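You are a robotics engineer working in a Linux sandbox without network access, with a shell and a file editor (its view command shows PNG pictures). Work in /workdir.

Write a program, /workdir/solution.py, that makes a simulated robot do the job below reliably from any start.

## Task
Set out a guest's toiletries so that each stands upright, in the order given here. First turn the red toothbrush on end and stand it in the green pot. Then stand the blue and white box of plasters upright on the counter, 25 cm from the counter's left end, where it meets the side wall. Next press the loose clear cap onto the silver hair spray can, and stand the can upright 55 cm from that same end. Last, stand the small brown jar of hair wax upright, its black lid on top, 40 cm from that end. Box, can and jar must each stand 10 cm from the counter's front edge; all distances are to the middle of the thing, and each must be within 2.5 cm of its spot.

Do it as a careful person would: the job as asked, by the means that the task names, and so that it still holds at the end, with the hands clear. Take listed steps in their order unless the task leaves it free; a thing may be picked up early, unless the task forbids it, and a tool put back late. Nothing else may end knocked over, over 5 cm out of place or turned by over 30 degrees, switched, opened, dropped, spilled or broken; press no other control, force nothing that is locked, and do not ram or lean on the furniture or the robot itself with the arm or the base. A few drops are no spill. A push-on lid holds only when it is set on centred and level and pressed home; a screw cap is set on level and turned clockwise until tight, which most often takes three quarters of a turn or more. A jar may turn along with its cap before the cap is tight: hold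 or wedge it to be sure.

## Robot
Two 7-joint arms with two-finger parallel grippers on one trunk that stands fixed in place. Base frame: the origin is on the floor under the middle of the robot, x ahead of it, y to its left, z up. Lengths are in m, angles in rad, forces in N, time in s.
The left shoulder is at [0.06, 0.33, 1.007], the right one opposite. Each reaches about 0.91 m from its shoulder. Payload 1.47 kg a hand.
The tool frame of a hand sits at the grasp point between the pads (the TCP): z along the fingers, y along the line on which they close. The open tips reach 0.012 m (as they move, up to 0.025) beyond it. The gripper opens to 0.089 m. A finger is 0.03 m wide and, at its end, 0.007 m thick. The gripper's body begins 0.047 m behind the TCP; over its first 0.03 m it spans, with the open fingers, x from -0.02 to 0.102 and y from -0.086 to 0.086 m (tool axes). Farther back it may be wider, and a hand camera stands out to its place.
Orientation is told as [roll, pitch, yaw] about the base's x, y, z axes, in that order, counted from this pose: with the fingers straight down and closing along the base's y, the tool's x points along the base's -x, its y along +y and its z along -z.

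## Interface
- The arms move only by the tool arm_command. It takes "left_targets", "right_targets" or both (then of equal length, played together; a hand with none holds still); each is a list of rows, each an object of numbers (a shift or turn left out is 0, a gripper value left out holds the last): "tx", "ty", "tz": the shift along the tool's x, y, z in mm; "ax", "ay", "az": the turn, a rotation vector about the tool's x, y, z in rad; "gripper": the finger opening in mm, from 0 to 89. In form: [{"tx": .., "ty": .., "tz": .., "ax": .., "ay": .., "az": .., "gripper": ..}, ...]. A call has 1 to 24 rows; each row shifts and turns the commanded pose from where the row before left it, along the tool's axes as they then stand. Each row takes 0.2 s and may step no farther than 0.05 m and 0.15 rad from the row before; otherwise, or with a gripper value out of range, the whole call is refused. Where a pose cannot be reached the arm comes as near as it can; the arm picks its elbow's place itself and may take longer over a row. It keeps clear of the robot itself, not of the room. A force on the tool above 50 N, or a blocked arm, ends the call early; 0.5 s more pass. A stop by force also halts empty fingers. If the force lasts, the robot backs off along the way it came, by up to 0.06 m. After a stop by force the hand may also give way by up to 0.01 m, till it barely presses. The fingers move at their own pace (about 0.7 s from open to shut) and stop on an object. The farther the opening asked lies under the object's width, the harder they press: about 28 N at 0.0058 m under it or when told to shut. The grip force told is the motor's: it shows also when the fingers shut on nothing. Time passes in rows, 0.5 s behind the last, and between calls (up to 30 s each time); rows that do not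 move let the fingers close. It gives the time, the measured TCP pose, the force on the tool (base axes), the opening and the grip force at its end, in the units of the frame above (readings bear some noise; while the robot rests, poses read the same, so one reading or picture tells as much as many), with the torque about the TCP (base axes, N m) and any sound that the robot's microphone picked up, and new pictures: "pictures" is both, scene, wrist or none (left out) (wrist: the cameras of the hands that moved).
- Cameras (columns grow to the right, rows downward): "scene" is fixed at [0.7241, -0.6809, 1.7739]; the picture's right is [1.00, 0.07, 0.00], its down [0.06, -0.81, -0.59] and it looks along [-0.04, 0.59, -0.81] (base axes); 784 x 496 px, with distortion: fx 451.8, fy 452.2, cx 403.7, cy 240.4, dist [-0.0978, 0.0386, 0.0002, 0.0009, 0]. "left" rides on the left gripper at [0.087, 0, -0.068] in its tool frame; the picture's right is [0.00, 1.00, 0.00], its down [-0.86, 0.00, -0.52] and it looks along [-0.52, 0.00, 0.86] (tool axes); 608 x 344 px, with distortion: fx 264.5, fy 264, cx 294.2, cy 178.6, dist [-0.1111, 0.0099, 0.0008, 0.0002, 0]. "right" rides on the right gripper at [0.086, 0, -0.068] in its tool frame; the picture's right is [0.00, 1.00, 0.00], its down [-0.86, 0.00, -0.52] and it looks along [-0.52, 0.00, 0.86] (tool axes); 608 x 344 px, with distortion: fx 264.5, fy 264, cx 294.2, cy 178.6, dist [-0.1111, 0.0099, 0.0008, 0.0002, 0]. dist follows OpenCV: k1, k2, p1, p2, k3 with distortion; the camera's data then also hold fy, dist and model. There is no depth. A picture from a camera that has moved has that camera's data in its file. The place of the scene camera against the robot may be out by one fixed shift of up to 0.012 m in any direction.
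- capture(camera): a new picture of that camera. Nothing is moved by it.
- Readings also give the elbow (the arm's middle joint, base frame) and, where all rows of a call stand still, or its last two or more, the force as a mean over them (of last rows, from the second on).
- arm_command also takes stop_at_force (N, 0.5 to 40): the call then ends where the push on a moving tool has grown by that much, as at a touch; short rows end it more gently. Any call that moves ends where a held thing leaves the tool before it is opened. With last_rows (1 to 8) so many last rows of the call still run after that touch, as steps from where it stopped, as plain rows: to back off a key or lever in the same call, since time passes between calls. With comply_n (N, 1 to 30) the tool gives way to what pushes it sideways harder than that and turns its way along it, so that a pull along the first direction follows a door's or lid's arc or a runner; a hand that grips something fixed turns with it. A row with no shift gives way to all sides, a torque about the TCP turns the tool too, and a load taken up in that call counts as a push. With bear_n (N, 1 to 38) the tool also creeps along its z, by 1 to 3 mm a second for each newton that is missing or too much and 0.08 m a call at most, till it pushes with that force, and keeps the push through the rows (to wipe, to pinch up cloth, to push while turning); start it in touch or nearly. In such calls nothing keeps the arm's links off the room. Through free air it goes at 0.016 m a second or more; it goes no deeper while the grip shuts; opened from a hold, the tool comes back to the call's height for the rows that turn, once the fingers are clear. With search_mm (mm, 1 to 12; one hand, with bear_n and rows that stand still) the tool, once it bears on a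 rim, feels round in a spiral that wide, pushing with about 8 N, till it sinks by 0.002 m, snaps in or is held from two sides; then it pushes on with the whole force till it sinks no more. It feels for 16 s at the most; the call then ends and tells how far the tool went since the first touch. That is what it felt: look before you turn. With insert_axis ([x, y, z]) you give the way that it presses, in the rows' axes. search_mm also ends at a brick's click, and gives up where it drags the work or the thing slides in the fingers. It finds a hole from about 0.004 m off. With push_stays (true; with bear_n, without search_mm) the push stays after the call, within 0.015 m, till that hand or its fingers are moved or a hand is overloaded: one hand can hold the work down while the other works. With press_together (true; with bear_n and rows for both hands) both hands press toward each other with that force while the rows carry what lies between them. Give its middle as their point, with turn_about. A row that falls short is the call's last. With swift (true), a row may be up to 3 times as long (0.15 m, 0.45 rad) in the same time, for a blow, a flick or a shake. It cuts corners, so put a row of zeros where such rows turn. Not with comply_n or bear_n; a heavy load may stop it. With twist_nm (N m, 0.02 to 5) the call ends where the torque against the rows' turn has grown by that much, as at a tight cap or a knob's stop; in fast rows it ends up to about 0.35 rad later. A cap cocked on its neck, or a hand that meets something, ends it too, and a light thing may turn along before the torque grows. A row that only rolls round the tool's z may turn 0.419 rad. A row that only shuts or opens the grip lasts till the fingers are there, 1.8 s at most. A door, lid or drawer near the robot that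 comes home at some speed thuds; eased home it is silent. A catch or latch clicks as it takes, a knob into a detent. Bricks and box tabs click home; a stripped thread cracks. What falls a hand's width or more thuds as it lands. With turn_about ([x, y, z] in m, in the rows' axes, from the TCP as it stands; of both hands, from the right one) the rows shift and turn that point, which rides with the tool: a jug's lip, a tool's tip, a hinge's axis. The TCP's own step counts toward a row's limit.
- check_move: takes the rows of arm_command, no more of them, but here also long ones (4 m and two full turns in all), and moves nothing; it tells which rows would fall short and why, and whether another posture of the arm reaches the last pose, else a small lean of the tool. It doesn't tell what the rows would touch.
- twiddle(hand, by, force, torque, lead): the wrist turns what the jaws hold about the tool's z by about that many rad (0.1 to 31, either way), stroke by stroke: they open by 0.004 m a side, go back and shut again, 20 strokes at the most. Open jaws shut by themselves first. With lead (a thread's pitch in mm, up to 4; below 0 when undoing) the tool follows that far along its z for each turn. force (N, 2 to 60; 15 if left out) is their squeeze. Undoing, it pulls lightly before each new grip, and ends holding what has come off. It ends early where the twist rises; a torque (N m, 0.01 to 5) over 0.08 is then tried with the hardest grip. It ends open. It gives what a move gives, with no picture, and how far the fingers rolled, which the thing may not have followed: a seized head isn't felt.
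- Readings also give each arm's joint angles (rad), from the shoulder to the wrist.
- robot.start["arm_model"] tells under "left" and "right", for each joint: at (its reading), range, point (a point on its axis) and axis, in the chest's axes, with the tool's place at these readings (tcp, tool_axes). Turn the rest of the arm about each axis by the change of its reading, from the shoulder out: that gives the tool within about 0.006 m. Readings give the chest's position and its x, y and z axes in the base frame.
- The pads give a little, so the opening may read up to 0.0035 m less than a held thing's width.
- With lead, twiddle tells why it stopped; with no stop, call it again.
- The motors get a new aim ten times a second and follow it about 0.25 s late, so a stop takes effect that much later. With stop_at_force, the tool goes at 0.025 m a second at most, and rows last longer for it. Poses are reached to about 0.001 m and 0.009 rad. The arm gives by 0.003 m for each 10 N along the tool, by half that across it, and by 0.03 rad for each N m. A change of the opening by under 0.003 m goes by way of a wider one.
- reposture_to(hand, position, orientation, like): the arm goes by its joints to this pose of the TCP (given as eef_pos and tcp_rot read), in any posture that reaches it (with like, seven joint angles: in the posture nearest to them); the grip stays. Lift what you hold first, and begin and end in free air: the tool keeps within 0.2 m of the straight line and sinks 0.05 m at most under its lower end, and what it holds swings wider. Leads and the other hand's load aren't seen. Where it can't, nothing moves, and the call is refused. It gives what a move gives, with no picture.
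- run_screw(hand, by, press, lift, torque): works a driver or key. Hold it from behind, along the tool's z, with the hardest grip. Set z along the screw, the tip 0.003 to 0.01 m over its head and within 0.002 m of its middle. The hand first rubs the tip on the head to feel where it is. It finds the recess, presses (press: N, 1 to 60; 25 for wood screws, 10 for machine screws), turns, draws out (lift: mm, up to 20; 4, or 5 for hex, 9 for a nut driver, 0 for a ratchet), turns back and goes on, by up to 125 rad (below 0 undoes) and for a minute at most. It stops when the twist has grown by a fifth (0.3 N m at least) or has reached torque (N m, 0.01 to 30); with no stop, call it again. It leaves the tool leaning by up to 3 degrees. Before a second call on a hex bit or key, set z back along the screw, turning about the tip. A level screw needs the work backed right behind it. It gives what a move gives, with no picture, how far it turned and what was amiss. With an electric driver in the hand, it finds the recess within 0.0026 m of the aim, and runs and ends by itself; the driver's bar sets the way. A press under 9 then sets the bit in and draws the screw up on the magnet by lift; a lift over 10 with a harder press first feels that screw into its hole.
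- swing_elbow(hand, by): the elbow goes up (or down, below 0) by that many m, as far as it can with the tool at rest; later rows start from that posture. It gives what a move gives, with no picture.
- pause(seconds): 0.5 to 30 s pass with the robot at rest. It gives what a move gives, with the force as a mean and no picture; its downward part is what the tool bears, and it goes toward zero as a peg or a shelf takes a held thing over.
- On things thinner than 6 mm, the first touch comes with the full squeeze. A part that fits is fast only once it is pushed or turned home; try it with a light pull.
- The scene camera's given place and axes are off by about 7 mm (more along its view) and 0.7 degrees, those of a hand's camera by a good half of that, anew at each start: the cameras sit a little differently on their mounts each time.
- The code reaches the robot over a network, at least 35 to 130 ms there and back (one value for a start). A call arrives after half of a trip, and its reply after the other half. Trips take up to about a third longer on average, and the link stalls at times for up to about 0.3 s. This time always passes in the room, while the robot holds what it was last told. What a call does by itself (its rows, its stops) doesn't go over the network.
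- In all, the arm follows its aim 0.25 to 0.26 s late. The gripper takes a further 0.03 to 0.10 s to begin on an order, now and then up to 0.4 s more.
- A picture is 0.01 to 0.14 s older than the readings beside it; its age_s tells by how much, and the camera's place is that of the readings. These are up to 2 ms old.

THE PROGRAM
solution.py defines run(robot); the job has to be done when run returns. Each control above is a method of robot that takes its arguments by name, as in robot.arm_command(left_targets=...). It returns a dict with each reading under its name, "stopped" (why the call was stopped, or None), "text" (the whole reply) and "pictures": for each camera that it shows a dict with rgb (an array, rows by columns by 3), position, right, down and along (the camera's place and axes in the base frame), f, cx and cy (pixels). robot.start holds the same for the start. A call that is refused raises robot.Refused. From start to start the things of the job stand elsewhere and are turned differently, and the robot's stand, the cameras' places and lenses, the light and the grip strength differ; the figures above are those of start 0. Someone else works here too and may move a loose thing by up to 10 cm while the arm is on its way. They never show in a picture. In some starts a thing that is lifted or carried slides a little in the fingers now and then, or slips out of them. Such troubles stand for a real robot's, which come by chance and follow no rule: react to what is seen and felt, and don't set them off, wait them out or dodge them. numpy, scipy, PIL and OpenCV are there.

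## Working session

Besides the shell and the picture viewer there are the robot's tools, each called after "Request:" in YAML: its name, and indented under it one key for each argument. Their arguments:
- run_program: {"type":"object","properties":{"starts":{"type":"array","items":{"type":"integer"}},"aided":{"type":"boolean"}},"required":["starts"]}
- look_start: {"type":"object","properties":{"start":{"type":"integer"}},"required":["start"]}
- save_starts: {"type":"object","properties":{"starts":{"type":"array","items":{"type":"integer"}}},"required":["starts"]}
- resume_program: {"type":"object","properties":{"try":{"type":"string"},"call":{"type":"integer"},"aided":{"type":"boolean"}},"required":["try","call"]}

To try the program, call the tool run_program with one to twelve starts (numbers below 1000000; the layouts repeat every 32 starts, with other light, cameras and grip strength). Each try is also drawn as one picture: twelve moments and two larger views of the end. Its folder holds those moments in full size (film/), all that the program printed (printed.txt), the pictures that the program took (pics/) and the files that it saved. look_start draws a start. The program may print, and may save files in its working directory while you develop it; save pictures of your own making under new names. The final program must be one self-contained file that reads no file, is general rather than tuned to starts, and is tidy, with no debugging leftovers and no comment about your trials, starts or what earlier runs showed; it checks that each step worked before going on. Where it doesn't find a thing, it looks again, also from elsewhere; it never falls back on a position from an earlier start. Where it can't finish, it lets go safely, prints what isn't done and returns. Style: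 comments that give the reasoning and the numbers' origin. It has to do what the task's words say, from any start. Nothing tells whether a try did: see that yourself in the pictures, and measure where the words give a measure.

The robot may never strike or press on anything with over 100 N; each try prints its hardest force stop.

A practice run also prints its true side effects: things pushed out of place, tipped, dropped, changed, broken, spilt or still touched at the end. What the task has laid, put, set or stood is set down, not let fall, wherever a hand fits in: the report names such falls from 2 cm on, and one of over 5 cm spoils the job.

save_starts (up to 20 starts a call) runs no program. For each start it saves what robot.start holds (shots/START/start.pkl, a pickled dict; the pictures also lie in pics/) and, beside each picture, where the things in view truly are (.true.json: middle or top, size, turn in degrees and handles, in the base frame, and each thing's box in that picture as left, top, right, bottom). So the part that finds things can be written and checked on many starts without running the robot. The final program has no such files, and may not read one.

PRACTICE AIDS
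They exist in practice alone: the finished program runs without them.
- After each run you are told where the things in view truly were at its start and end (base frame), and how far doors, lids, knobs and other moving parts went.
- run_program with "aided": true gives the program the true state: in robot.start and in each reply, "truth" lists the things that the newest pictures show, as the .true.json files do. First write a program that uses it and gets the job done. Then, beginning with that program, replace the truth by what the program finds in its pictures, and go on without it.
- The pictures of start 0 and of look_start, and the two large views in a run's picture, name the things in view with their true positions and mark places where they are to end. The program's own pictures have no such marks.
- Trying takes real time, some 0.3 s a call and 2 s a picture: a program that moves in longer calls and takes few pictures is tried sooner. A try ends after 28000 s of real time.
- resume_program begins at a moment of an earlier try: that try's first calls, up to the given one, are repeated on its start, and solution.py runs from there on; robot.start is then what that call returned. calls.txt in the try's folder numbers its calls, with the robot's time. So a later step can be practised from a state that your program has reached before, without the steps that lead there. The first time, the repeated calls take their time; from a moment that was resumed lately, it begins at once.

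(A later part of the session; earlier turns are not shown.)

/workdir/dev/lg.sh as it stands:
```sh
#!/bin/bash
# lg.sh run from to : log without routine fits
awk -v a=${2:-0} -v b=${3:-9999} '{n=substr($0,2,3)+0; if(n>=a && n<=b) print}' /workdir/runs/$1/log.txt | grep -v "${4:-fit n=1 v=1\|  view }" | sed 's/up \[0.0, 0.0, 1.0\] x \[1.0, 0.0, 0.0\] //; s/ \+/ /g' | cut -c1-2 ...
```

Request:
run_program:
  starts: [56,57,58,59,60,61,62,64,65,66,67,68]
  aided: true

```text
start 56: the program ran to its end; ended at 254 s after 134 calls; force stops 0; side effects: none; picture: runs/015_start56/film.png
truly, at the start (base frame, m): toothbrush middle [0.422, -0.329, 0.824], turned -86.0 degrees; toothbrush pot top [0.585, -0.424, 0.822], turned 99.0 degrees; box of plasters middle [0.692, 0.487, 0.868], turned -40.0 degrees; short counter top [0.765, 0.22, 0.816], turned -90.0 degrees; hair spray can middle [0.508, -0.02, 0.91], turned -130.0 degrees; hair wax tin middle [0.58, 0.13, 0.85], turned -90.0 degrees; spray button middle [0.508, -0.02, 1.013], slid to -0.0 (shut 0.0, open 0.003); wax tin lid middle [0.58, 0.13, 0.88], turned -90.0 degrees; hair spray cap middle [0.58, 0.23, 0.846], turned -90.0 degrees
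truly, at the end (base frame, m): toothbrush middle [0.593, -0.448, 0.916], turned -75.0 degrees; toothbrush pot top [0.585, -0.424, 0.822], turned 99.0 degrees; box of plasters middle [0.479, 0.284, 0.868], turned -90.0 degrees; short counter top [0.765, 0.22, 0.816], turned -90.0 degrees; hair spray can middle [0.479, -0.015, 0.91], turned -130.0 degrees; hair wax tin middle [0.481, 0.137, 0.85], turned -90.0 degrees; spray button middle [0.479, -0.015, 1.013], slid to -0.0 (shut 0.0, open 0.003); hair spray cap middle [0.479, -0.015, 0.997], turned -179.0 degrees; wax tin lid middle [0.481, 0.137, 0.88], turned -90.0 degrees; nail brush middle [0.73, 0.13, 0.833], turned -5.0 degrees; toothbrush pot middle [0.585, -0.424, 0.866], turned 99.0 degrees; sponge middle [0.73, 0.02, 0.832]
truly, parts that move: spray button slides from 0 (shut) to 3 (open) mm: -0 at the start, -0 to -0 on the way, -0 at the end; left cupboard door turns from 0 (shut) to 95 (open) degrees: 0 at the start, 0 to 0 on the way, 0 at the end; soap pump slides from 0 (shut) to 15 (open) mm: -0 at the start, -0 to -0 on the way, -0 at the end; drain stopper slides from 0 (shut) to 11 (open) mm: -0 at the start, -0 to -0 on the way, -0 at the end; shower gel bottle flip lid turns from 0 (shut) to 150 (open) degrees: -0 at the start, -0 to -0 on the way, -0 at the end; conditioner bottle flip lid turns from 0 (shut) to 150 (open) degrees: -0 at the start, -0 to -0 on the way, -0 at the end; cream cleaner flip lid turns from 0 (shut) to 150 (open) degrees: -0 at the start, -0 to -0 on the way, -0 at the end; top towel drawer slides from 0 (shut) to 400 (open) mm: 0 at the start, 0 to 0 on the way, 0 at the end
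Starting anew, as the box is not where it was.
Done: the toothbrush stands in the pot, and box, capped can and jar stand on their spots.
['missing box']

start 57: the program ran to its end; ended at 238 s after 123 calls; force stops 0; side effects: none; picture: runs/015_start57/film.png
truly, at the start (base frame, m): toothbrush middle [0.405, -0.147, 0.824], turned 91.0 degrees; toothbrush pot top [0.409, -0.368, 0.822], turned 78.0 degrees; box of plasters middle [0.414, 0.21, 0.868], turned -40.0 degrees; short counter top [0.715, 0.22, 0.816], turned -90.0 degrees; hair spray can middle [0.575, -0.067, 0.91], turned -10.0 degrees; hair wax tin middle [0.53, 0.13, 0.85], turned -90.0 degrees; spray button middle [0.575, -0.067, 1.013], slid to -0.0 (shut 0.0, open 0.003); wax tin lid middle [0.53, 0.13, 0.88], turned -90.0 degrees; hair spray cap middle [0.53, 0.23, 0.846], turned -90.0 degrees; toothbrush pot middle [0.409, -0.368, 0.866], turned 78.0 degrees
truly, at the end (base frame, m): toothbrush middle [0.388, -0.383, 0.915], turned -154.0 degrees; toothbrush pot top [0.409, -0.368, 0.822], turned 78.0 degrees; box of plasters middle [0.428, 0.283, 0.868], turned -90.0 degrees; short counter top [0.715, 0.22, 0.816], turned -90.0 degrees; hair spray can middle [0.429, -0.018, 0.91], turned -10.0 degrees; hair wax tin middle [0.429, 0.133, 0.85], turned -90.0 degrees; spray button middle [0.429, -0.018, 1.013], slid to -0.0 (shut 0.0, open 0.003); hair spray cap middle [0.429, -0.018, 0.997], turned 105.0 degrees; wax tin lid middle [0.429, 0.133, 0.88], turned -90.0 degrees; toothbrush pot middle [0.409, -0.368, 0.866], turned 78.0 degrees; nail brush middle [0.68, 0.13, 0.833], turned -5.0 degrees; sponge middle [0.68, 0.02, 0.832]
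truly, parts that move: spray button slides from 0 (shut) to 3 (open) mm: -0 at the start, -0 to -0 on the way, -0 at the end; top towel drawer slides from 0 (shut) to 400 (open) mm: 0 at the start, 0 to 0 on the way, 0 at the end; left cupboard door turns from 0 (shut) to 95 (open) degrees: 0 at the start, 0 to 0 on the way, 0 at the end; second towel drawer slides from 0 (shut) to 400 (open) mm: 0 at the start, 0 to 0 on the way, 0 at the end; soap pump slides from 0 (shut) to 15 (open) mm: -0 at the start, -0 to -0 on the way, -0 at the end
Done: the toothbrush stands in the pot, and box, capped can and jar stand on their spots.

start 58: the program ran to its end; ended at 251 s after 130 calls; force stops 0; side effects: none; picture: runs/015_start58/film.png
truly, at the start (base frame, m): toothbrush middle [0.535, -0.418, 0.824], turned 94.0 degrees; toothbrush pot top [0.391, -0.282, 0.822], turned 89.0 degrees; box of plasters middle [0.357, 0.392, 0.868], turned -40.0 degrees; short counter top [0.715, 0.17, 0.816], turned -90.0 degrees; hair spray can middle [0.572, -0.106, 0.91], turned 5.0 degrees; hair wax tin middle [0.53, 0.08, 0.85], turned -90.0 degrees; spray button middle [0.572, -0.106, 1.013], slid to -0.0 (shut 0.0, open 0.003); wax tin lid middle [0.53, 0.08, 0.88], turned -90.0 degrees; toothbrush pot middle [0.391, -0.282, 0.866], turned 89.0 degrees; hair spray cap middle [0.53, 0.18, 0.846], turned -90.0 degrees
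truly, at the end (base frame, m): toothbrush middle [0.383, -0.307, 0.916], turned -101.0 degrees; toothbrush pot top [0.391, -0.282, 0.822], turned 89.0 degrees; box of plasters middle [0.428, 0.235, 0.868], turned -90.0 degrees; short counter top [0.715, 0.17, 0.816], turned -90.0 degrees; hair spray can middle [0.427, -0.069, 0.91], turned 6.0 degrees; hair wax tin middle [0.427, 0.082, 0.85], turned -90.0 degrees; spray button middle [0.427, -0.069, 1.013], slid to -0.0 (shut 0.0, open 0.003); hair spray cap middle [0.427, -0.069, 0.997], turned -88.0 degrees; wax tin lid middle [0.427, 0.082, 0.88], turned -90.0 degrees; toothbrush pot middle [0.391, -0.282, 0.866], turned 89.0 degrees; nail brush middle [0.68, 0.08, 0.833], turned -5.0 degrees; sponge middle [0.68, -0.03, 0.832]
truly, parts that move: spray button slides from 0 (shut) to 3 (open) mm: -0 at the start, -0 to -0 on the way, -0 at the end; soap pump slides from 0 (shut) to 15 (open) mm: -0 at the start, -0 to -0 on the way, -0 at the end; drain stopper slides from 0 (shut) to 11 (open) mm: -0 at the start, -0 to -0 on the way, -0 at the end; left cupboard door turns from 0 (shut) to 95 (open) degrees: 0 at the start, 0 to 0 on the way, 0 at the end; top towel drawer slides from 0 (shut) to 400 (open) mm: 0 at the start, 0 to 0 on the way, 0 at the end; second towel drawer slides from 0 (shut) to 400 (open) mm: 0 at the start, 0 to 0 on the way, 0 at the end
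Starting anew, as the brush has moved.
Done: the toothbrush stands in the pot, and box, capped can and jar stand on their spots.

start 59: the program ran to its end; ended at 262 s after 135 calls; force stops 0; side effects: none; picture: runs/015_start59/film.png
truly, at the start (base frame, m): toothbrush middle [0.465, -0.421, 0.824], turned 63.0 degrees; box of plasters middle [0.551, 0.385, 0.868], turned -40.0 degrees; short counter top [0.765, 0.17, 0.816], turned -90.0 degrees; hair spray can middle [0.404, -0.105, 0.91], turned -34.0 degrees; hair wax tin middle [0.58, 0.08, 0.85], turned -90.0 degrees; spray button middle [0.404, -0.105, 1.013], slid to -0.0 (shut 0.0, open 0.003); toothbrush pot middle [0.453, -0.233, 0.866], turned -125.0 degrees; wax tin lid middle [0.58, 0.08, 0.88], turned -90.0 degrees; hair spray cap middle [0.58, 0.18, 0.846], turned -90.0 degrees
truly, at the end (base frame, m): toothbrush middle [0.46, -0.208, 0.916], turned 76.0 degrees; box of plasters middle [0.481, 0.231, 0.868], turned -90.0 degrees; short counter top [0.765, 0.17, 0.816], turned -90.0 degrees; hair spray can middle [0.479, -0.068, 0.91], turned -33.0 degrees; hair wax tin middle [0.479, 0.082, 0.85], turned -90.0 degrees; spray button middle [0.479, -0.068, 1.013], slid to -0.0 (shut 0.0, open 0.003); hair spray cap middle [0.479, -0.068, 0.997], turned -179.0 degrees; wax tin lid middle [0.479, 0.082, 0.88], turned -90.0 degrees; toothbrush pot middle [0.453, -0.233, 0.866], turned -125.0 degrees; nail brush middle [0.73, 0.08, 0.833], turned -5.0 degrees; sponge middle [0.73, -0.03, 0.832]
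truly, parts that move: spray button slides from 0 (shut) to 3 (open) mm: -0 at the start, -0 to -0 on the way, -0 at the end; left cupboard door turns from 0 (shut) to 95 (open) degrees: 0 at the start, 0 to 0 on the way, 0 at the end; top towel drawer slides from 0 (shut) to 400 (open) mm: 0 at the start, 0 to 0 on the way, 0 at the end; second towel drawer slides from 0 (shut) to 400 (open) mm: 0 at the start, 0 to 0 on the way, 0 at the end
Starting anew, as the box is not where it was.
Done: the toothbrush stands in the pot, and box, capped can and jar stand on their spots.
['missing box']

start 60: the program ran to its end; ended at 297 s after 167 calls; force stops 0; side effects: none; picture: runs/015_start60/film.png
truly, at the start (base frame, m): toothbrush middle [0.53, -0.158, 0.824], turned 3.0 degrees; toothbrush pot top [0.665, -0.321, 0.823], turned 174.0 degrees; box of plasters middle [0.525, 0.144, 0.868], turned -40.0 degrees; short counter top [0.815, 0.17, 0.816], turned -90.0 degrees; hair spray can middle [0.5, -0.088, 0.91], turned 143.0 degrees; hair wax tin middle [0.63, 0.08, 0.85], turned -90.0 degrees; spray button middle [0.5, -0.088, 1.013], slid to -0.0 (shut 0.0, open 0.003); wax tin lid middle [0.63, 0.08, 0.88], turned -90.0 degrees; hair spray cap middle [0.63, 0.18, 0.846], turned -90.0 degrees
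truly, at the end (base frame, m): toothbrush middle [0.688, -0.327, 0.916], turned -12.0 degrees; toothbrush pot top [0.664, -0.321, 0.822], turned 174.0 degrees; box of plasters middle [0.529, 0.233, 0.868], turned -90.0 degrees; short counter top [0.815, 0.17, 0.816], turned -90.0 degrees; hair spray can middle [0.529, -0.067, 0.91], turned 144.0 degrees; hair wax tin middle [0.529, 0.082, 0.85], turned -90.0 degrees; spray button middle [0.529, -0.067, 1.013], slid to -0.0 (shut 0.0, open 0.003); hair spray cap middle [0.529, -0.067, 0.997], turned -134.0 degrees; wax tin lid middle [0.529, 0.082, 0.88], turned -90.0 degrees; nail brush middle [0.78, 0.08, 0.833], turned -5.0 degrees; sponge middle [0.78, -0.03, 0.832]
truly, parts that move: spray button slides from 0 (shut) to 3 (open) mm: -0 at the start, -0 to -0 on the way, -0 at the end; top towel drawer slides from 0 (shut) to 400 (open) mm: 0 at the start, 0 to 0 on the way, 0 at the end; left cupboard door turns from 0 (shut) to 95 (open) degrees: 0 at the start, 0 to 0 on the way, 0 at the end; soap pump slides from 0 (shut) to 15 (open) mm: -0 at the start, -0 to -0 on the way, -0 at the end; drain stopper slides from 0 (shut) to 11 (open) mm: -0 at the start, -0 to -0 on the way, -0 at the end; second towel drawer slides from 0 (shut) to 400 (open) mm: 0 at the start, 0 to 0 on the way, 0 at the end
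Starting anew, as the brush has moved.
Starting anew, as the capped is not where it was.
Done: the toothbrush stands in the pot, and box, capped can and jar stand on their spots.
['missing capped']

start 61: the program ran to its end; ended at 224 s after 119 calls; force stops 0; side effects: none; picture: runs/015_start61/film.png
truly, at the start (base frame, m): toothbrush middle [0.497, -0.31, 0.824], turned 165.0 degrees; toothbrush pot top [0.597, -0.094, 0.822], turned 39.0 degrees; box of plasters middle [0.559, 0.492, 0.868], turned -40.0 degrees; short counter top [0.765, 0.22, 0.816], turned -90.0 degrees; hair spray can middle [0.565, 0.056, 0.91], turned 153.0 degrees; hair wax tin middle [0.58, 0.13, 0.85], turned -90.0 degrees; spray button middle [0.565, 0.056, 1.013], slid to -0.0 (shut 0.0, open 0.003); toothbrush pot middle [0.597, -0.094, 0.866], turned 39.0 degrees; wax tin lid middle [0.58, 0.13, 0.88], turned -90.0 degrees; hair spray cap middle [0.58, 0.23, 0.846], turned -90.0 degrees
truly, at the end (base frame, m): toothbrush middle [0.597, -0.068, 0.916], turned 91.0 degrees; toothbrush pot top [0.597, -0.094, 0.822], turned 39.0 degrees; box of plasters middle [0.481, 0.284, 0.868], turned -90.0 degrees; short counter top [0.765, 0.22, 0.816], turned -90.0 degrees; hair spray can middle [0.479, -0.016, 0.91], turned 154.0 degrees; hair wax tin middle [0.481, 0.135, 0.85], turned -90.0 degrees; spray button middle [0.479, -0.016, 1.013], slid to -0.0 (shut 0.0, open 0.003); hair spray cap middle [0.479, -0.016, 0.997], turned -163.0 degrees; wax tin lid middle [0.481, 0.135, 0.88], turned -90.0 degrees; toothbrush pot middle [0.597, -0.094, 0.866], turned 39.0 degrees; nail brush middle [0.73, 0.13, 0.833], turned -5.0 degrees; sponge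 middle [0.73, 0.02, 0.832]
truly, parts that move: spray button slides from 0 (shut) to 3 (open) mm: -0 at the start, -0 to -0 on the way, -0 at the end; left cupboard door turns from 0 (shut) to 95 (open) degrees: 0 at the start, 0 to 0 on the way, 0 at the end; soap pump slides from 0 (shut) to 15 (open) mm: -0 at the start, -0 to -0 on the way, -0 at the end; top towel drawer slides from 0 (shut) to 400 (open) mm: 0 at the start, 0 to 0 on the way, 0 at the end; second towel drawer slides from 0 (shut) to 400 (open) mm: 0 at the start, 0 to 0 on the way, 0 at the end
Done: the toothbrush stands in the pot, and box, capped can and jar stand on their spots.

start 62: the program ran to its end; ended at 229 s after 123 calls; force stops 0; side effects: none; picture: runs/015_start62/film.png
truly, at the start (base frame, m): toothbrush middle [0.444, -0.19, 0.824], turned -94.0 degrees; toothbrush pot top [0.447, -0.392, 0.822], turned -121.0 degrees; box of plasters middle [0.492, 0.326, 0.868], turned -40.0 degrees; short counter top [0.715, 0.22, 0.816], turned -90.0 degrees; hair spray can middle [0.503, -0.062, 0.91], turned 87.0 degrees; hair wax tin middle [0.53, 0.13, 0.85], turned -90.0 degrees; spray button middle [0.503, -0.062, 1.013], slid to -0.0 (shut 0.0, open 0.003); wax tin lid middle [0.53, 0.13, 0.88], turned -90.0 degrees; hair spray cap middle [0.53, 0.23, 0.846], turned -90.0 degrees; toothbrush pot middle [0.447, -0.392, 0.866], turned -121.0 degrees
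truly, at the end (base frame, m): toothbrush middle [0.453, -0.417, 0.916], turned -73.0 degrees; toothbrush pot top [0.447, -0.392, 0.822], turned -121.0 degrees; box of plasters middle [0.428, 0.286, 0.868], turned -90.0 degrees; short counter top [0.715, 0.22, 0.816], turned -90.0 degrees; hair spray can middle [0.427, -0.017, 0.91], turned 88.0 degrees; hair wax tin middle [0.431, 0.134, 0.85], turned -90.0 degrees; spray button middle [0.427, -0.017, 1.013], slid to -0.0 (shut 0.0, open 0.003); hair spray cap middle [0.427, -0.017, 0.997], turned -179.0 degrees; wax tin lid middle [0.431, 0.134, 0.88], turned -90.0 degrees; toothbrush pot middle [0.447, -0.392, 0.866], turned -121.0 degrees; nail brush middle [0.68, 0.13, 0.833], turned -5.0 degrees; sponge middle [0.68, 0.02, 0.832]
truly, parts that move: spray button slides from 0 (shut) to 3 (open) mm: -0 at the start, -0 to -0 on the way, -0 at the end; left cupboard door turns from 0 (shut) to 95 (open) degrees: 0 at the start, 0 to 0 on the way, 0 at the end; top towel drawer slides from 0 (shut) to 400 (open) mm: 0 at the start, 0 to 0 on the way, 0 at the end; second towel drawer slides from 0 (shut) to 400 (open) mm: 0 at the start, 0 to 0 on the way, 0 at the end; soap pump slides from 0 (shut) to 15 (open) mm: -0 at the start, -0 to -0 on the way, -0 at the end
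Done: the toothbrush stands in the pot, and box, capped can and jar stand on their spots.

start 64: the program ran to its end; ended at 256 s after 123 calls; force stops 0; side effects: none; picture: runs/015_start64/film.png
truly, at the start (base frame, m): toothbrush middle [0.555, -0.188, 0.824], turned -165.0 degrees; toothbrush pot top [0.521, -0.435, 0.822], turned 84.0 degrees; box of plasters middle [0.568, 0.338, 0.868], turned -40.0 degrees; short counter top [0.815, 0.17, 0.816], turned -90.0 degrees; hair spray can middle [0.645, -0.111, 0.91], turned -167.0 degrees; hair wax tin middle [0.63, 0.08, 0.85], turned -90.0 degrees; spray button middle [0.645, -0.111, 1.013], slid to -0.0 (shut 0.0, open 0.003); wax tin lid middle [0.63, 0.08, 0.88], turned -90.0 degrees; hair spray cap middle [0.63, 0.18, 0.846], turned -90.0 degrees
truly, at the end (base frame, m): toothbrush middle [0.533, -0.458, 0.916], turned -58.0 degrees; toothbrush pot top [0.521, -0.435, 0.822], turned 84.0 degrees; box of plasters middle [0.528, 0.233, 0.868], turned -89.0 degrees; short counter top [0.815, 0.17, 0.816], turned -90.0 degrees; hair spray can middle [0.53, -0.066, 0.91], turned -166.0 degrees; hair wax tin middle [0.53, 0.084, 0.85], turned -90.0 degrees; spray button middle [0.53, -0.066, 1.013], slid to -0.0 (shut 0.0, open 0.003); hair spray cap middle [0.53, -0.066, 0.997], turned -74.0 degrees; wax tin lid middle [0.53, 0.084, 0.88], turned -90.0 degrees; toothbrush pot middle [0.521, -0.435, 0.866], turned 84.0 degrees; nail brush middle [0.78, 0.08, 0.833], turned -5.0 degrees; sponge middle [0.78, -0.03, 0.832]
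truly, parts that move: spray button slides from 0 (shut) to 3 (open) mm: -0 at the start, -0 to -0 on the way, -0 at the end; left cupboard door turns from 0 (shut) to 95 (open) degrees: 0 at the start, 0 to 0 on the way, 0 at the end; top towel drawer slides from 0 (shut) to 400 (open) mm: 0 at the start, 0 to 0 on the way, 0 at the end; second towel drawer slides from 0 (shut) to 400 (open) mm: 0 at the start, 0 to 0 on the way, 0 at the end; soap pump slides from 0 (shut) to 15 (open) mm: -0 at the start, -0 to -0 on the way, -0 at the end
Done: the toothbrush stands in the pot, and box, capped can and jar stand on their spots.

start 65: the program ran to its end; ended at 283 s after 155 calls; force stops 0; side effects: none; picture: runs/015_start65/film.png
truly, at the start (base frame, m): toothbrush middle [0.47, -0.477, 0.824], turned 96.0 degrees; toothbrush pot top [0.525, -0.303, 0.822], turned 18.0 degrees; box of plasters middle [0.409, 0.427, 0.868], turned -40.0 degrees; short counter top [0.765, 0.17, 0.816], turned -90.0 degrees; hair spray can middle [0.552, -0.012, 0.91], turned -64.0 degrees; hair wax tin middle [0.58, 0.08, 0.85], turned -90.0 degrees; spray button middle [0.552, -0.012, 1.013], slid to -0.0 (shut 0.0, open 0.003); wax tin lid middle [0.58, 0.08, 0.88], turned -90.0 degrees; hair spray cap middle [0.58, 0.18, 0.846], turned -90.0 degrees; toothbrush pot middle [0.525, -0.303, 0.866], turned 18.0 degrees
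truly, at the end (base frame, m): toothbrush middle [0.519, -0.279, 0.914], turned 105.0 degrees; toothbrush pot top [0.525, -0.303, 0.822], turned 18.0 degrees; box of plasters middle [0.48, 0.226, 0.868], turned -90.0 degrees; short counter top [0.765, 0.17, 0.816], turned -90.0 degrees; hair spray can middle [0.48, -0.069, 0.91], turned -64.0 degrees; hair wax tin middle [0.48, 0.082, 0.85], turned -105.0 degrees; spray button middle [0.48, -0.069, 1.013], slid to -0.0 (shut 0.0, open 0.003); hair spray cap middle [0.48, -0.069, 0.997], turned -178.0 degrees; wax tin lid middle [0.48, 0.082, 0.88], turned -105.0 degrees; toothbrush pot middle [0.525, -0.303, 0.866], turned 18.0 degrees; nail brush middle [0.73, 0.08, 0.833], turned -5.0 degrees; sponge middle [0.73, -0.03, 0.832]
truly, parts that move: spray button slides from 0 (shut) to 3 (open) mm: -0 at the start, -0 to -0 on the way, -0 at the end; left cupboard door turns from 0 (shut) to 95 (open) degrees: 0 at the start, 0 to 0 on the way, 0 at the end; top towel drawer slides from 0 (shut) to 400 (open) mm: 0 at the start, 0 to 0 on the way, 0 at the end; second towel drawer slides from 0 (shut) to 400 (open) mm: 0 at the start, 0 to 0 on the way, 0 at the end
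Starting anew, as the box is not where it was.
Done: the toothbrush stands in the pot, and box, capped can and jar stand on their spots.
['missing box']

start 66: the program ran to its end; ended at 283 s after 148 calls; force stops 0; side effects: none; picture: runs/015_start66/film.png
truly, at the start (base frame, m): toothbrush middle [0.51, -0.4, 0.824], turned -159.0 degrees; toothbrush pot top [0.508, -0.21, 0.822], turned 59.0 degrees; box of plasters middle [0.524, 0.403, 0.868], turned -40.0 degrees; short counter top [0.765, 0.22, 0.816], turned -90.0 degrees; hair spray can middle [0.396, 0.011, 0.91], turned 91.0 degrees; hair wax tin middle [0.58, 0.13, 0.85], turned -90.0 degrees; spray button middle [0.396, 0.011, 1.013], slid to -0.0 (shut 0.0, open 0.003); toothbrush pot middle [0.508, -0.21, 0.866], turned 59.0 degrees; wax tin lid middle [0.58, 0.13, 0.88], turned -90.0 degrees; hair spray cap middle [0.58, 0.23, 0.846], turned -90.0 degrees
truly, at the end (base frame, m): toothbrush middle [0.5, -0.185, 0.915], turned 102.0 degrees; toothbrush pot top [0.508, -0.21, 0.822], turned 60.0 degrees; box of plasters middle [0.479, 0.285, 0.868], turned -90.0 degrees; short counter top [0.765, 0.22, 0.816], turned -90.0 degrees; hair spray can middle [0.482, -0.019, 0.91], turned 91.0 degrees; hair wax tin middle [0.483, 0.135, 0.85], turned -115.0 degrees; spray button middle [0.482, -0.019, 1.013], slid to -0.0 (shut 0.0, open 0.003); hair spray cap middle [0.482, -0.019, 0.997], turned -147.0 degrees; wax tin lid middle [0.483, 0.135, 0.88], turned -115.0 degrees; nail brush middle [0.73, 0.13, 0.833], turned -5.0 degrees; sponge middle [0.73, 0.02, 0.832]; toothbrush pot middle [0.508, -0.21, 0.866], turned 60.0 degrees
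truly, parts that move: spray button slides from 0 (shut) to 3 (open) mm: -0 at the start, -0 to -0 on the way, -0 at the end; left cupboard door turns from 0 (shut) to 95 (open) degrees: 0 at the start, 0 to 0 on the way, 0 at the end; top towel drawer slides from 0 (shut) to 400 (open) mm: 0 at the start, 0 to 0 on the way, 0 at the end; second towel drawer slides from 0 (shut) to 400 (open) mm: 0 at the start, 0 to 0 on the way, 0 at the end
Starting anew, as the brush slipped out of the fingers.
Done: the toothbrush stands in the pot, and box, capped can and jar stand on their spots.
['missing brush']

start 67: the program ran to its end; ended at 227 s after 122 calls; force stops 0; side effects: none; picture: runs/015_start67/film.png
truly, at the start (base frame, m): toothbrush middle [0.521, -0.362, 0.824], turned -90.0 degrees; toothbrush pot top [0.432, -0.2, 0.822], turned 109.0 degrees; box of plasters middle [0.561, 0.476, 0.868], turned -40.0 degrees; short counter top [0.765, 0.22, 0.816], turned -90.0 degrees; hair spray can middle [0.503, 0.109, 0.91], turned 73.0 degrees; hair wax tin middle [0.58, 0.13, 0.85], turned -90.0 degrees; spray button middle [0.503, 0.109, 1.013], slid to -0.0 (shut 0.0, open 0.003); toothbrush pot middle [0.432, -0.2, 0.866], turned 109.0 degrees; hair spray cap middle [0.58, 0.23, 0.846], turned -90.0 degrees; wax tin lid middle [0.58, 0.13, 0.88], turned -90.0 degrees
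truly, at the end (base frame, m): toothbrush middle [0.434, -0.175, 0.914], turned 86.0 degrees; toothbrush pot top [0.432, -0.2, 0.822], turned 109.0 degrees; box of plasters middle [0.479, 0.281, 0.868], turned 90.0 degrees; short counter top [0.765, 0.22, 0.816], turned -90.0 degrees; hair spray can middle [0.48, -0.017, 0.91], turned 73.0 degrees; hair wax tin middle [0.48, 0.132, 0.85], turned -90.0 degrees; spray button middle [0.48, -0.017, 1.013], slid to -0.0 (shut 0.0, open 0.003); hair spray cap middle [0.48, -0.017, 0.997], turned -89.0 degrees; wax tin lid middle [0.48, 0.132, 0.88], turned -90.0 degrees; nail brush middle [0.73, 0.13, 0.833], turned -5.0 degrees; toothbrush pot middle [0.432, -0.2, 0.866], turned 109.0 degrees; sponge middle [0.73, 0.02, 0.832]
truly, parts that move: spray button slides from 0 (shut) to 3 (open) mm: -0 at the start, -0 to -0 on the way, -0 at the end; drain stopper slides from 0 (shut) to 11 (open) mm: -0 at the start, -0 to -0 on the way, -0 at the end; left cupboard door turns from 0 (shut) to 95 (open) degrees: 0 at the start, 0 to 0 on the way, 0 at the end; top towel drawer slides from 0 (shut) to 400 (open) mm: 0 at the start, 0 to 0 on the way, 0 at the end; second towel drawer slides from 0 (shut) to 400 (open) mm: 0 at the start, 0 to 0 on the way, 0 at the end
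Done: the toothbrush stands in the pot, and box, capped can and jar stand on their spots.

start 68: the program ran to its end; ended at 275 s after 151 calls; force stops 0; side effects: none; picture: runs/015_start68/film.png
truly, at the start (base frame, m): toothbrush middle [0.574, -0.319, 0.824], turned 39.0 degrees; toothbrush pot top [0.535, -0.159, 0.822], turned 32.0 degrees; box of plasters middle [0.411, 0.365, 0.868], turned -40.0 degrees; short counter top [0.765, 0.27, 0.816], turned -90.0 degrees; hair spray can middle [0.493, 0.071, 0.91], turned -133.0 degrees; hair wax tin middle [0.58, 0.18, 0.85], turned -90.0 degrees; spray button middle [0.493, 0.071, 1.013], slid to -0.0 (shut 0.0, open 0.003); toothbrush pot middle [0.535, -0.159, 0.866], turned 32.0 degrees; wax tin lid middle [0.58, 0.18, 0.88], turned -90.0 degrees; hair spray cap middle [0.58, 0.28, 0.846], turned -90.0 degrees
truly, at the end (base frame, m): toothbrush middle [0.542, -0.135, 0.915], turned 76.0 degrees; toothbrush pot top [0.535, -0.159, 0.822], turned 32.0 degrees; box of plasters middle [0.478, 0.335, 0.868], turned -90.0 degrees; short counter top [0.765, 0.27, 0.816], turned -90.0 degrees; hair spray can middle [0.476, 0.029, 0.91], turned -133.0 degrees; hair wax tin middle [0.479, 0.18, 0.85], turned -76.0 degrees; spray button middle [0.476, 0.029, 1.013], slid to -0.0 (shut 0.0, open 0.003); hair spray cap middle [0.476, 0.029, 0.997], turned 20.0 degrees; wax tin lid middle [0.479, 0.18, 0.88], turned -76.0 degrees; nail brush middle [0.73, 0.18, 0.833], turned -5.0 degrees; sponge middle [0.73, 0.07, 0.832]
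truly, parts that move: spray button slides from 0 (shut) to 3 (open) mm: -0 at the start, -0 to -0 on the way, -0 at the end; soap pump slides from 0 (shut) to 15 (open) mm: -0 at the start, -0 to -0 on the way, -0 at the end; drain stopper slides from 0 (shut) to 11 (open) mm: -0 at the start, -0 to -0 on the way, -0 at the end; left cupboard door turns from 0 (shut) to 95 (open) degrees: 0 at the start, 0 to 0 on the way, 0 at the end; top towel drawer slides from 0 (shut) to 400 (open) mm: 0 at the start, 0 to 0 on the way, 0 at the end; second towel drawer slides from 0 (shut) to 400 (open) mm: 0 at the start, 0 to 0 on the way, 0 at the end
Starting anew, as the fingers missed the brush.
Starting anew, as the box is not where it was.
Done: the toothbrush stands in the pot, and box, capped can and jar stand on their spots.
['missing brush', 'missing box']
```

```bash
cd /workdir/dev; grep -H '!!' ../runs/015*/log.txt | cut -c9-220; for r in 56 59 65 68; do n=$(grep -m1 "TROUBLE the box" ../runs/015_start$r/log.txt | cut -c2-4); echo "== $r"; ./lg.sh 015_start$r $((n-3)) $((n)) "zzz" | grep "box\|view\|TROU" | tail -9; done
```

```text
015_start56/log.txt:[101  191.4] !! TROUBLE the box is not where it was
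015_start56/log.txt:[101  191.4] !! find missing {'box'}
015_start58/log.txt:[ 16   47.4] !! TROUBLE the brush has moved
015_start59/log.txt:[102  200.4] !! TROUBLE the box is not where it was
015_start59/log.txt:[102  200.4] !! find missing {'box'}
015_start60/log.txt:[ 19   49.7] !! TROUBLE the brush has moved
015_start60/log.txt:[111  200.8] !! TROUBLE the capped is not where it was
015_start60/log.txt:[111  200.8] !! find missing {'capped'}
015_start65/log.txt:[122  217.6] !! TROUBLE the box is not where it was
015_start65/log.txt:[122  217.6] !! find missing {'box'}
015_start66/log.txt:[ 25   60.9]   !! toothbrush moved [0.51, -0.401, 0.838] -> [0.482, -0.363, 0.824] tilt 0 yaw -160.0->-155.0 hands [0.76 0.17]
015_start66/log.txt:[ 25   60.9]   !! stop: stopped in row 11 (right hand): the held thing left the tool; the commanded pose is now the measured one
015_start66/log.txt:[ 27   63.0] !! TROUBLE the brush slipped out of the fingers
015_start66/log.txt:[ 27   63.0] !! find missing {'brush'}
015_start68/log.txt:[ 23   56.0] !! TROUBLE the fingers missed the brush
015_start68/log.txt:[ 25   58.8] !! find missing {'brush'}
015_start68/log.txt:[119  211.7] !! TROUBLE the box is not where it was
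015_start68/log.txt:[119  211.7] !! find missing {'box'}
== 56
[ 98 188.7] fit n=1 v=1 d=0.34 s=0.35 box [478.9, 285.1, 868.5] up [-0.0, 0.0, 1.0] x [0.08, -1.0, 0.0] err [-0.1, 1.1, 0.5] tilt 0 yaw -90.0
[ 99 191.4] view left 37 [0.58, 0.13, 0.93, 3.67, 0.0, 0.0]
[100 191.4] view right 38 [0.35, -0.42, 1.21, -1.86, -0.47, 0.0]
[101 191.4] fit n=1 v=1 d=0.24 s=0.01 box [476.1, 287.1, 868.5] up [-0.0, 0.0, 1.0] x [0.13, -0.99, 0.0] err [-2.9, 3.1, 0.5] tilt 0 yaw -90.0
[101 191.4] fit n=675 v=1 d=0.26 s=0.01 box [422.7, 290.2, 868.5] up [0.0, 0.0, 1.0] x [-0.97, -0.23, 0.0] err [-56.3, 6.2, 0.5] tilt 0 yaw -90.0
[101 191.4] !! TROUBLE the box is not where it was
[101 191.4] !! find missing {'box'}
== 59
[ 99 197.9] fit n=1 v=1 d=0.35 s=0.42 box [480.0, 231.1, 868.5] up [0.0, 0.0, 1.0] x [0.05, -1.0, 0.0] err [-1.0, 0.1, 0.5] tilt 0 yaw -90.0
[100 200.4] view left 37 [0.58, 0.08, 0.93, 3.67, 0.0, 0.0]
[101 200.4] view right 38 [0.35, -0.42, 1.21, -1.89, -0.44, 0.0]
[102 200.4] fit n=1 v=1 d=0.25 s=0.01 box [480.2, 233.5, 868.5] up [0.0, 0.0, 1.0] x [0.02, -1.0, 0.0] err [-0.8, 2.5, 0.5] tilt 0 yaw -90.0
[102 200.4] fit n=675 v=1 d=0.27 s=0.01 box [443.4, 256.4, 868.5] up [0.0, 0.0, 1.0] x [0.2, -0.98, 0.0] err [-37.6, 25.4, 0.5] tilt 0 yaw -90.0
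[102 200.4] !! TROUBLE the box is not where it was
[102 200.4] !! find missing {'box'}
== 65
[119 214.9] fit n=1 v=1 d=0.34 s=0.36 box [479.2, 224.8, 868.5] up [0.0, 0.0, 1.0] x [0.04, -1.0, 0.0] err [-0.8, -1.2, 0.5] tilt 0 yaw -90.0
[120 217.6] view left 46 [0.58, 0.08, 0.93, 3.67, 0.0, 0.0]
[121 217.6] view right 47 [0.35, -0.42, 1.21, -1.89, -0.44, 0.0]
[122 217.6] fit n=1 v=1 d=0.24 s=0.01 box [477.8, 228.8, 868.5] up [0.0, 0.0, 1.0] x [0.08, -1.0, 0.0] err [-2.2, 2.8, 0.5] tilt 0 yaw -90.0
[122 217.6] fit n=672 v=1 d=0.32 s=0.01 box [475.3, 322.8, 868.5] up [0.0, 0.0, 1.0] x [0.06, -1.0, 0.0] err [-4.7, 96.8, 0.5] tilt 0 yaw -90.0
[122 217.6] !! TROUBLE the box is not where it was
[122 217.6] !! find missing {'box'}
== 68
[116 208.8] fit n=1 v=1 d=0.35 s=0.39 box [477.1, 338.1, 868.5] up [0.0, 0.0, 1.0] x [0.05, -1.0, 0.0] err [-0.9, 3.1, 0.5] tilt 0 yaw -90.0
[117 211.7] view left 43 [0.58, 0.18, 0.93, 3.67, 0.0, 0.0]
[118 211.7] view right 44 [0.35, -0.42, 1.21, -1.84, -0.5, 0.0]
[119 211.7] fit n=1 v=1 d=0.25 s=0.01 box [477.6, 341.0, 868.5] up [0.0, 0.0, 1.0] x [0.02, -1.0, 0.0] err [-0.4, 6.0, 0.5] tilt 0 yaw -90.0
[119 211.7] fit n=648 v=1 d=0.27 s=0.01 box [443.2, 356.0, 868.5] up [0.0, 0.0, 1.0] x [0.18, -0.98, 0.0] err [-34.8, 21.0, 0.5] tilt 0 yaw -90.0
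[119 211.7] !! TROUBLE the box is not where it was
[119 211.7] !! find missing {'box'}
```

```bash
cd /workdir/dev; export OMP_NUM_THREADS=1 OPENBLAS_NUM_THREADS=1; ./lg.sh 015_start58 8 17 zzz | grep "brush\|view\|TROU" | tail -8;  ./lg.sh 015_start60 8 19 zzz | grep "brush\|view\|TROU" | tail -8; ./lg.sh 015_start60 104 116 zzz | grep "capped\|view\|TROU" | tail -24; ./lg.sh 015_start68 14 24 zzz | grep "brush\|view\|TROU\|feel" | tail -12; python lv.py 015_start56:37 015_start68:43
```

```text
[ 11 44.3] view right 5 [0.53, -0.38, 1.08, -1.5, 0.0, 0.0]
[ 12 44.3] view left 6 [0.34, 0.27, 1.21, 8.05, -0.5, 0.0]
[ 14 47.4] view right 7 [0.53, -0.38, 0.89, -1.5, 0.0, 0.0]
[ 15 47.4] view left 8 [0.34, 0.27, 1.21, 8.05, -0.5, 0.0]
[ 16 47.4] fit n=1 v=1 d=0.14 s=0.00 brush [534.5, -422.3, 823.0] up [0.02, 1.0, 0.0] x [0.0, 0.0, -1.0] err [61.5, -21.3, -1.0] tilt 0 yaw 73.0
[ 16 47.4] fit n=726 v=1 d=0.16 s=0.51 brush [471.7, -408.4, 823.0] up [0.32, 0.95, 0.0] x [0.0, 0.0, -1.0] err [-1.3, -7.4, -1.0] tilt 0 yaw 73.0
[ 16 47.4] !! TROUBLE the brush has moved
[ 16 47.4] plan_pick right brush [0.48, -0.37, 0.84, -1.89, 0.0, 0.0] 3.1s
[ 14 45.0] view right 7 [0.57, -0.16, 0.89, 0.05, -0.17, 0.0]
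[ 15 45.0] view left 8 [0.36, 0.28, 1.21, 8.19, -0.52, 0.0]
[ 16 45.0] fit n=1 v=1 d=0.19 s=0.59 brush [530.5, -158.3, 823.0] up [1.0, 0.04, 0.0] x [0.0, 0.0, -1.0] err [0.5, -0.3, -1.0] tilt 0 yaw 3.0
[ 16 45.0] fit n=624 v=1 d=0.19 s=0.59 brush [530.5, -158.3, 823.0] up [1.0, 0.04, 0.0] x [0.0, 0.0, -1.0] err [0.5, -0.3, -1.0] tilt 0 yaw 3.0
[ 18 49.7] view right 9 [0.57, -0.16, 0.85, 0.04, -0.17, 0.0]
[ 19 49.7] fit n=1 v=1 d=0.16 s=0.00 brush [531.5, -163.9, 823.0] up [1.0, 0.03, 0.0] x [0.0, 0.0, -1.0] err [-28.5, 91.1, -1.0] tilt 0 yaw -15.0
[ 19 49.7] fit n=647 v=1 d=0.16 s=0.35 brush [573.8, -253.5, 823.0] up [0.97, -0.26, 0.0] x [0.0, -0.0, -1.0] err [13.8, 1.5, -1.0] tilt 0 yaw -15.0
[ 19 49.7] !! TROUBLE the brush has moved
[104 193.1] let go capped [529.3, -68.8, 921.6] up [-0.0, -0.0, 1.0] x [1.0, 0.0, 0.0] err [-1.7, 1.2, 11.6] tilt 0 yaw 143.0
[105 194.8] view left 38 [0.53, -0.07, 1.07, 4.45, 0.2, 0.0]
[106 194.8] view right 39 [0.36, -0.42, 1.21, -1.96, -0.45, 0.0]
[107 194.8] fit n=1 v=1 d=0.59 s=0.38 capped [532.3, -68.0, 921.5] up [0.0, 0.0, 1.0] x [1.0, 0.0, -0.0] err [1.3, 2.0, 11.5] tilt 0 yaw 143.0
[107 194.8] fit n=1 v=1 d=0.25 s=0.37 capped [530.7, -69.3, 921.5] up [0.0, 0.0, 1.0] x [1.0, 0.0, -0.0] err [-0.3, 0.7, 11.5] tilt 0 yaw 143.0
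[107 194.8] fit n=674 v=1 d=0.25 s=0.37 capped [530.7, -69.4, 921.5] up [0.0, 0.0, 1.0] x [1.0, 0.0, -0.0] err [-0.3, 0.6, 11.5] tilt 0 yaw 143.0
[109 200.8] view left 40 [0.63, 0.08, 1.08, 4.97, 0.21, 0.0]
[110 200.8] view right 41 [0.36, -0.42, 1.21, -1.96, -0.45, 0.0]
[111 200.8] fit n=1 v=1 d=0.59 s=0.38 capped [532.2, -68.1, 921.5] up [0.0, 0.0, 1.0] x [1.0, 0.0, -0.0] err [1.2, 1.9, 11.5] tilt 0 yaw 143.0
[111 200.8] fit n=1 v=1 d=0.28 s=0.04 capped [528.3, -66.3, 921.5] up [0.0, 0.0, 1.0] x [1.0, 0.0, -0.0] err [-2.7, 3.7, 11.5] tilt 0 yaw 143.0
[111 200.8] fit n=675 v=1 d=0.27 s=0.07 capped [544.4, -64.6, 921.5] up [0.0, 0.0, 1.0] x [1.0, 0.0, -0.0] err [13.4, 5.4, 11.5] tilt 0 yaw 143.0
[111 200.8] !! TROUBLE the capped is not where it was
[111 200.8] !! find missing {'capped'}
[112 205.0] view left 42 [0.53, 0.03, 1.16, 6.28, 0.5, 0.0]
[115 214.5] view right 43 [0.53, -0.17, 1.16, 0.0, 0.5, 0.0]
[116 214.5] fit n=1221 v=2 d=0.36 s=0.36 capped [530.5, -70.2, 921.5] err [-0.5, -0.2, 11.5] tilt 0 yaw 143.0
[116 214.5] fit n=4808 v=2 d=0.44 s=0.13 capped [779.8, 25.7, 921.5] err [248.8, 95.7, 11.5] tilt 0 yaw 143.0
[116 214.5] fit n=1221 v=2 d=0.50 s=0.18 capped [463.2, 83.2, 842.0] up [0.01, -1.0, 0.0] x [0.0, -0.0, -1.0] err [-67.8, 153.2, -68.0] tilt 0 yaw 143.0
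[116 214.5] fit n=4808 v=2 d=0.53 s=0.21 capped [771.6, 84.9, 842.0] up [1.0, -0.09, 0.0] x [0.0, -0.0, -1.0] err [240.6, 154.9, -68.0] tilt 0 yaw 143.0
[116 214.5] plan_pick right capped [0.53, -0.07, 1.01, -0.0, 0.0, 0.0] 1.4s
[ 14 45.7] view right 7 [0.6, -0.3, 0.89, 0.66, 0.0, 0.0]
[ 15 45.7] view left 8 [0.35, 0.28, 1.21, 8.16, -0.45, 0.0]
[ 16 45.7] fit n=1 v=1 d=0.19 s=0.55 brush [575.3, -318.5, 823.0] up [0.78, 0.62, 0.0] x [0.0, 0.0, -1.0] err [1.3, 0.5, -1.0] tilt 0 yaw 39.0
[ 16 45.7] fit n=729 v=1 d=0.19 s=0.55 brush [575.3, -318.5, 823.0] up [0.78, 0.62, 0.0] x [0.0, 0.0, -1.0] err [1.3, 0.5, -1.0] tilt 0 yaw 39.0
[ 18 51.0] feel 4 False short of aim [-0.7, 0.2, 1.6] F [-0.9, 0.5, -0.7] gap 0.0235
[ 18 51.0] view right 9 [0.6, -0.29, 0.85, 0.67, 0.0, 0.0]
[ 19 51.0] fit n=1 v=1 d=0.16 s=0.00 brush [571.4, -316.5, 823.0] up [0.74, 0.67, 0.0] x [0.0, 0.0, -1.0] err [55.4, -21.5, -1.0] tilt 0 yaw 39.0
[ 19 51.0] fit n=727 v=1 d=0.19 s=0.02 brush [522.0, -293.7, 823.0] up [0.78, 0.63, 0.0] x [0.0, 0.0, -1.0] err [6.0, 1.3, -1.0] tilt 0 yaw 39.0
[ 21 54.2] feel 2 True short of aim [0.2, -0.2, 7.1] F [0.2, 1.0, 1.4] gap 0.0156
[ 23 56.0] !! TROUBLE the fingers missed the brush
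```

View /tmp/v.png

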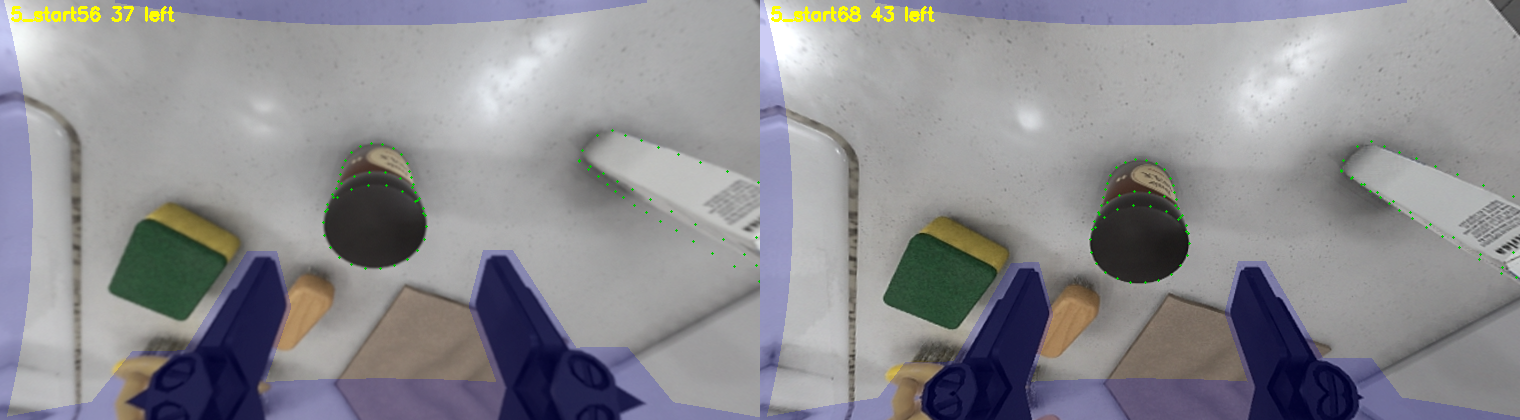

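```bash
cd /workdir/dev; export OMP_NUM_THREADS=1 OPENBLAS_NUM_THREADS=1; ./lg.sh 015_start60 84 104 | grep -v "fit n=" | tail -22; ./lg.sh 015_start60 116 167 | grep -v "fit n=" | tail -22; python lv.py 015_start60:40,9 015_start68:9 014_start41:33
```

```text
[ 84 161.4] feel 4 False short of aim [-1.1, 0.8, 0.3] F [-0.2, 0.5, -0.1] gap 0.0821
[ 87 164.2] holding cap 0.0514 err [-0.2, -0.1, -0.0] tilt 0 yaw -90.0
[ 90 172.9] feel 6 False short of aim [-2.0, -1.1, -1.0] F [0.1, 0.2, -0.3] gap 0.0514
[ 92 172.9] inhand cap shift [0.1, -0.0, -0.5] turn -0.000 | old err [0.5, 0.3, 0.1] tilt 0 yaw -135.0 | new err [0.5, 0.3, 0.6] tilt 0 yaw -135.0
[ 93 174.5] carried to [0.5, -0.09, 1.01, 4.45, 0.21, 0.0] 0.0514 1.1s cap err [0.2, -0.4, -0.1] tilt 0 yaw -135.0
[ 94 179.5] feel 3 True short of aim [-2.5, 0.6, 27.0] F [0.6, -0.9, 1.0] gap 0.0514
[ 95 183.1] heard: snap
[ 95 183.1] feel 16 True short of aim [-1.4, -0.7, 20.3] F [0.3, -0.9, 0.8] gap 0.0514
[ 97 186.1] load 1.78
[100 189.7] feel 6 False short of aim [-1.0, 1.3, -0.1] F [-0.3, -1.2, -2.0] gap 0.0514
[102 189.7] carried to [0.53, -0.07, 1.01, 4.45, 0.2, 0.0] 0.0514 0.8s capped err [-0.9, 1.6, 11.4] tilt 0 yaw 143.0
[103 191.9] feel 2.5 True short of aim [-1.0, -0.1, 30.1] F [0.4, 0.0, -0.8] gap 0.0514
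[104 193.1] let go capped [529.3, -68.8, 921.6] up [-0.0, -0.0, 1.0] x [1.0, 0.0, 0.0] err [-1.7, 1.2, 11.6] tilt 0 yaw 143.0
[116 214.5] plan_pick right capped [0.53, -0.07, 1.01, -0.0, 0.0, 0.0] 1.4s
[122 227.4] feel 4 False short of aim [-0.1, 2.2, -2.3] F [-0.3, -0.5, 0.1] gap 0.0821
[125 230.2] holding capped 0.0506 err [0.3, -0.2, 11.5] tilt 0 yaw 143.0
[126 233.3] feel 16 True short of aim [0.5, 2.0, 20.2] F [0.1, -1.1, 1.4] gap 0.0506
[128 236.6] load 1.86
[131 239.4] feel 6 False short of aim [-0.4, 1.3, -0.6] F [-0.5, -0.5, -1.6] gap 0.0506
[133 239.4] carried to [0.53, -0.07, 1.01, -0.0, 0.01, 0.0] 0.0506 0.5s capped err [-0.4, -0.8, 11.2] tilt 1 yaw 144.0
[134 241.7] feel 2.5 True short of aim [-0.4, 1.5, 29.5] F [0.2, 0.6, -1.7] gap 0.0506
[135 242.8] let go capped [529.5, -67.6, 921.3] up [0.0, -0.01, 1.0] x [1.0, 0.01, -0.0] err [0.5, -0.6, 11.3] tilt 0 yaw 144.0
[139 249.9] plan_pick left jar [0.63, 0.08, 0.88, 6.81, 0.21, 0.0] 1.7s
[148 263.4] feel 4 False short of aim [-2.0, 0.3, 0.7] F [-1.0, -0.8, 0.7] gap 0.0859
[151 266.1] holding jar 0.0554 err [0.2, -0.2, 2.0] tilt 0 yaw -90.0
[154 271.3] feel 6 False short of aim [-1.8, 0.1, -0.2] F [0.0, 0.3, -1.5] gap 0.0554
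[156 271.3] carried to [0.53, 0.08, 0.88, 6.81, 0.21, 0.0] 0.0554 0.8s jar err [-0.0, 0.3, 2.0] tilt 0 yaw -90.0
[157 273.6] feel 2.5 True short of aim [-0.9, 0.7, 29.9] F [0.2, 0.0, 0.9] gap 0.0554
[158 274.5] let go jar [528.9, 81.9, 852.1] up [0.0, 0.0, 1.0] x [1.0, -0.0, 0.0] err [-0.1, -0.1, 2.1] tilt 0 yaw -90.0
[164 286.5] inpot s=0.34 brush [691.2, -327.8, 915.1] up [0.2, -0.04, 0.98] x [-0.0, 1.0, 0.04] err [3.2, -0.8, -0.9] tilt 79 yaw -12.0
[167 297.0] END pot [664.8, -321.3, 866.0] err [0.8, -0.3, 0.0] tilt None yaw 174.0
[167 297.0] END brush [691.2, -327.8, 915.1] up [0.2, -0.04, 0.98] x [-0.0, 1.0, 0.04] err [3.2, -0.8, -0.9] tilt 79 yaw -12.0
[167 297.0] END box [527.1, 233.9, 868.5] up [-0.0, -0.0, 1.0] x [-0.01, -1.0, -0.0] err [-1.9, 0.9, 0.5] tilt 0 yaw -90.0
[167 297.0] END capped [528.6, -67.1, 921.5] up [-0.0, 0.0, 1.0] x [1.0, 0.01, 0.0] err [-0.4, -0.1, 11.5] tilt 0 yaw 144.0
[167 297.0] END jar [529.2, 81.6, 852.0] up [0.0, 0.0, 1.0] x [1.0, -0.0, 0.0] err [0.2, -0.4, 2.0] tilt 0 yaw -90.0
```

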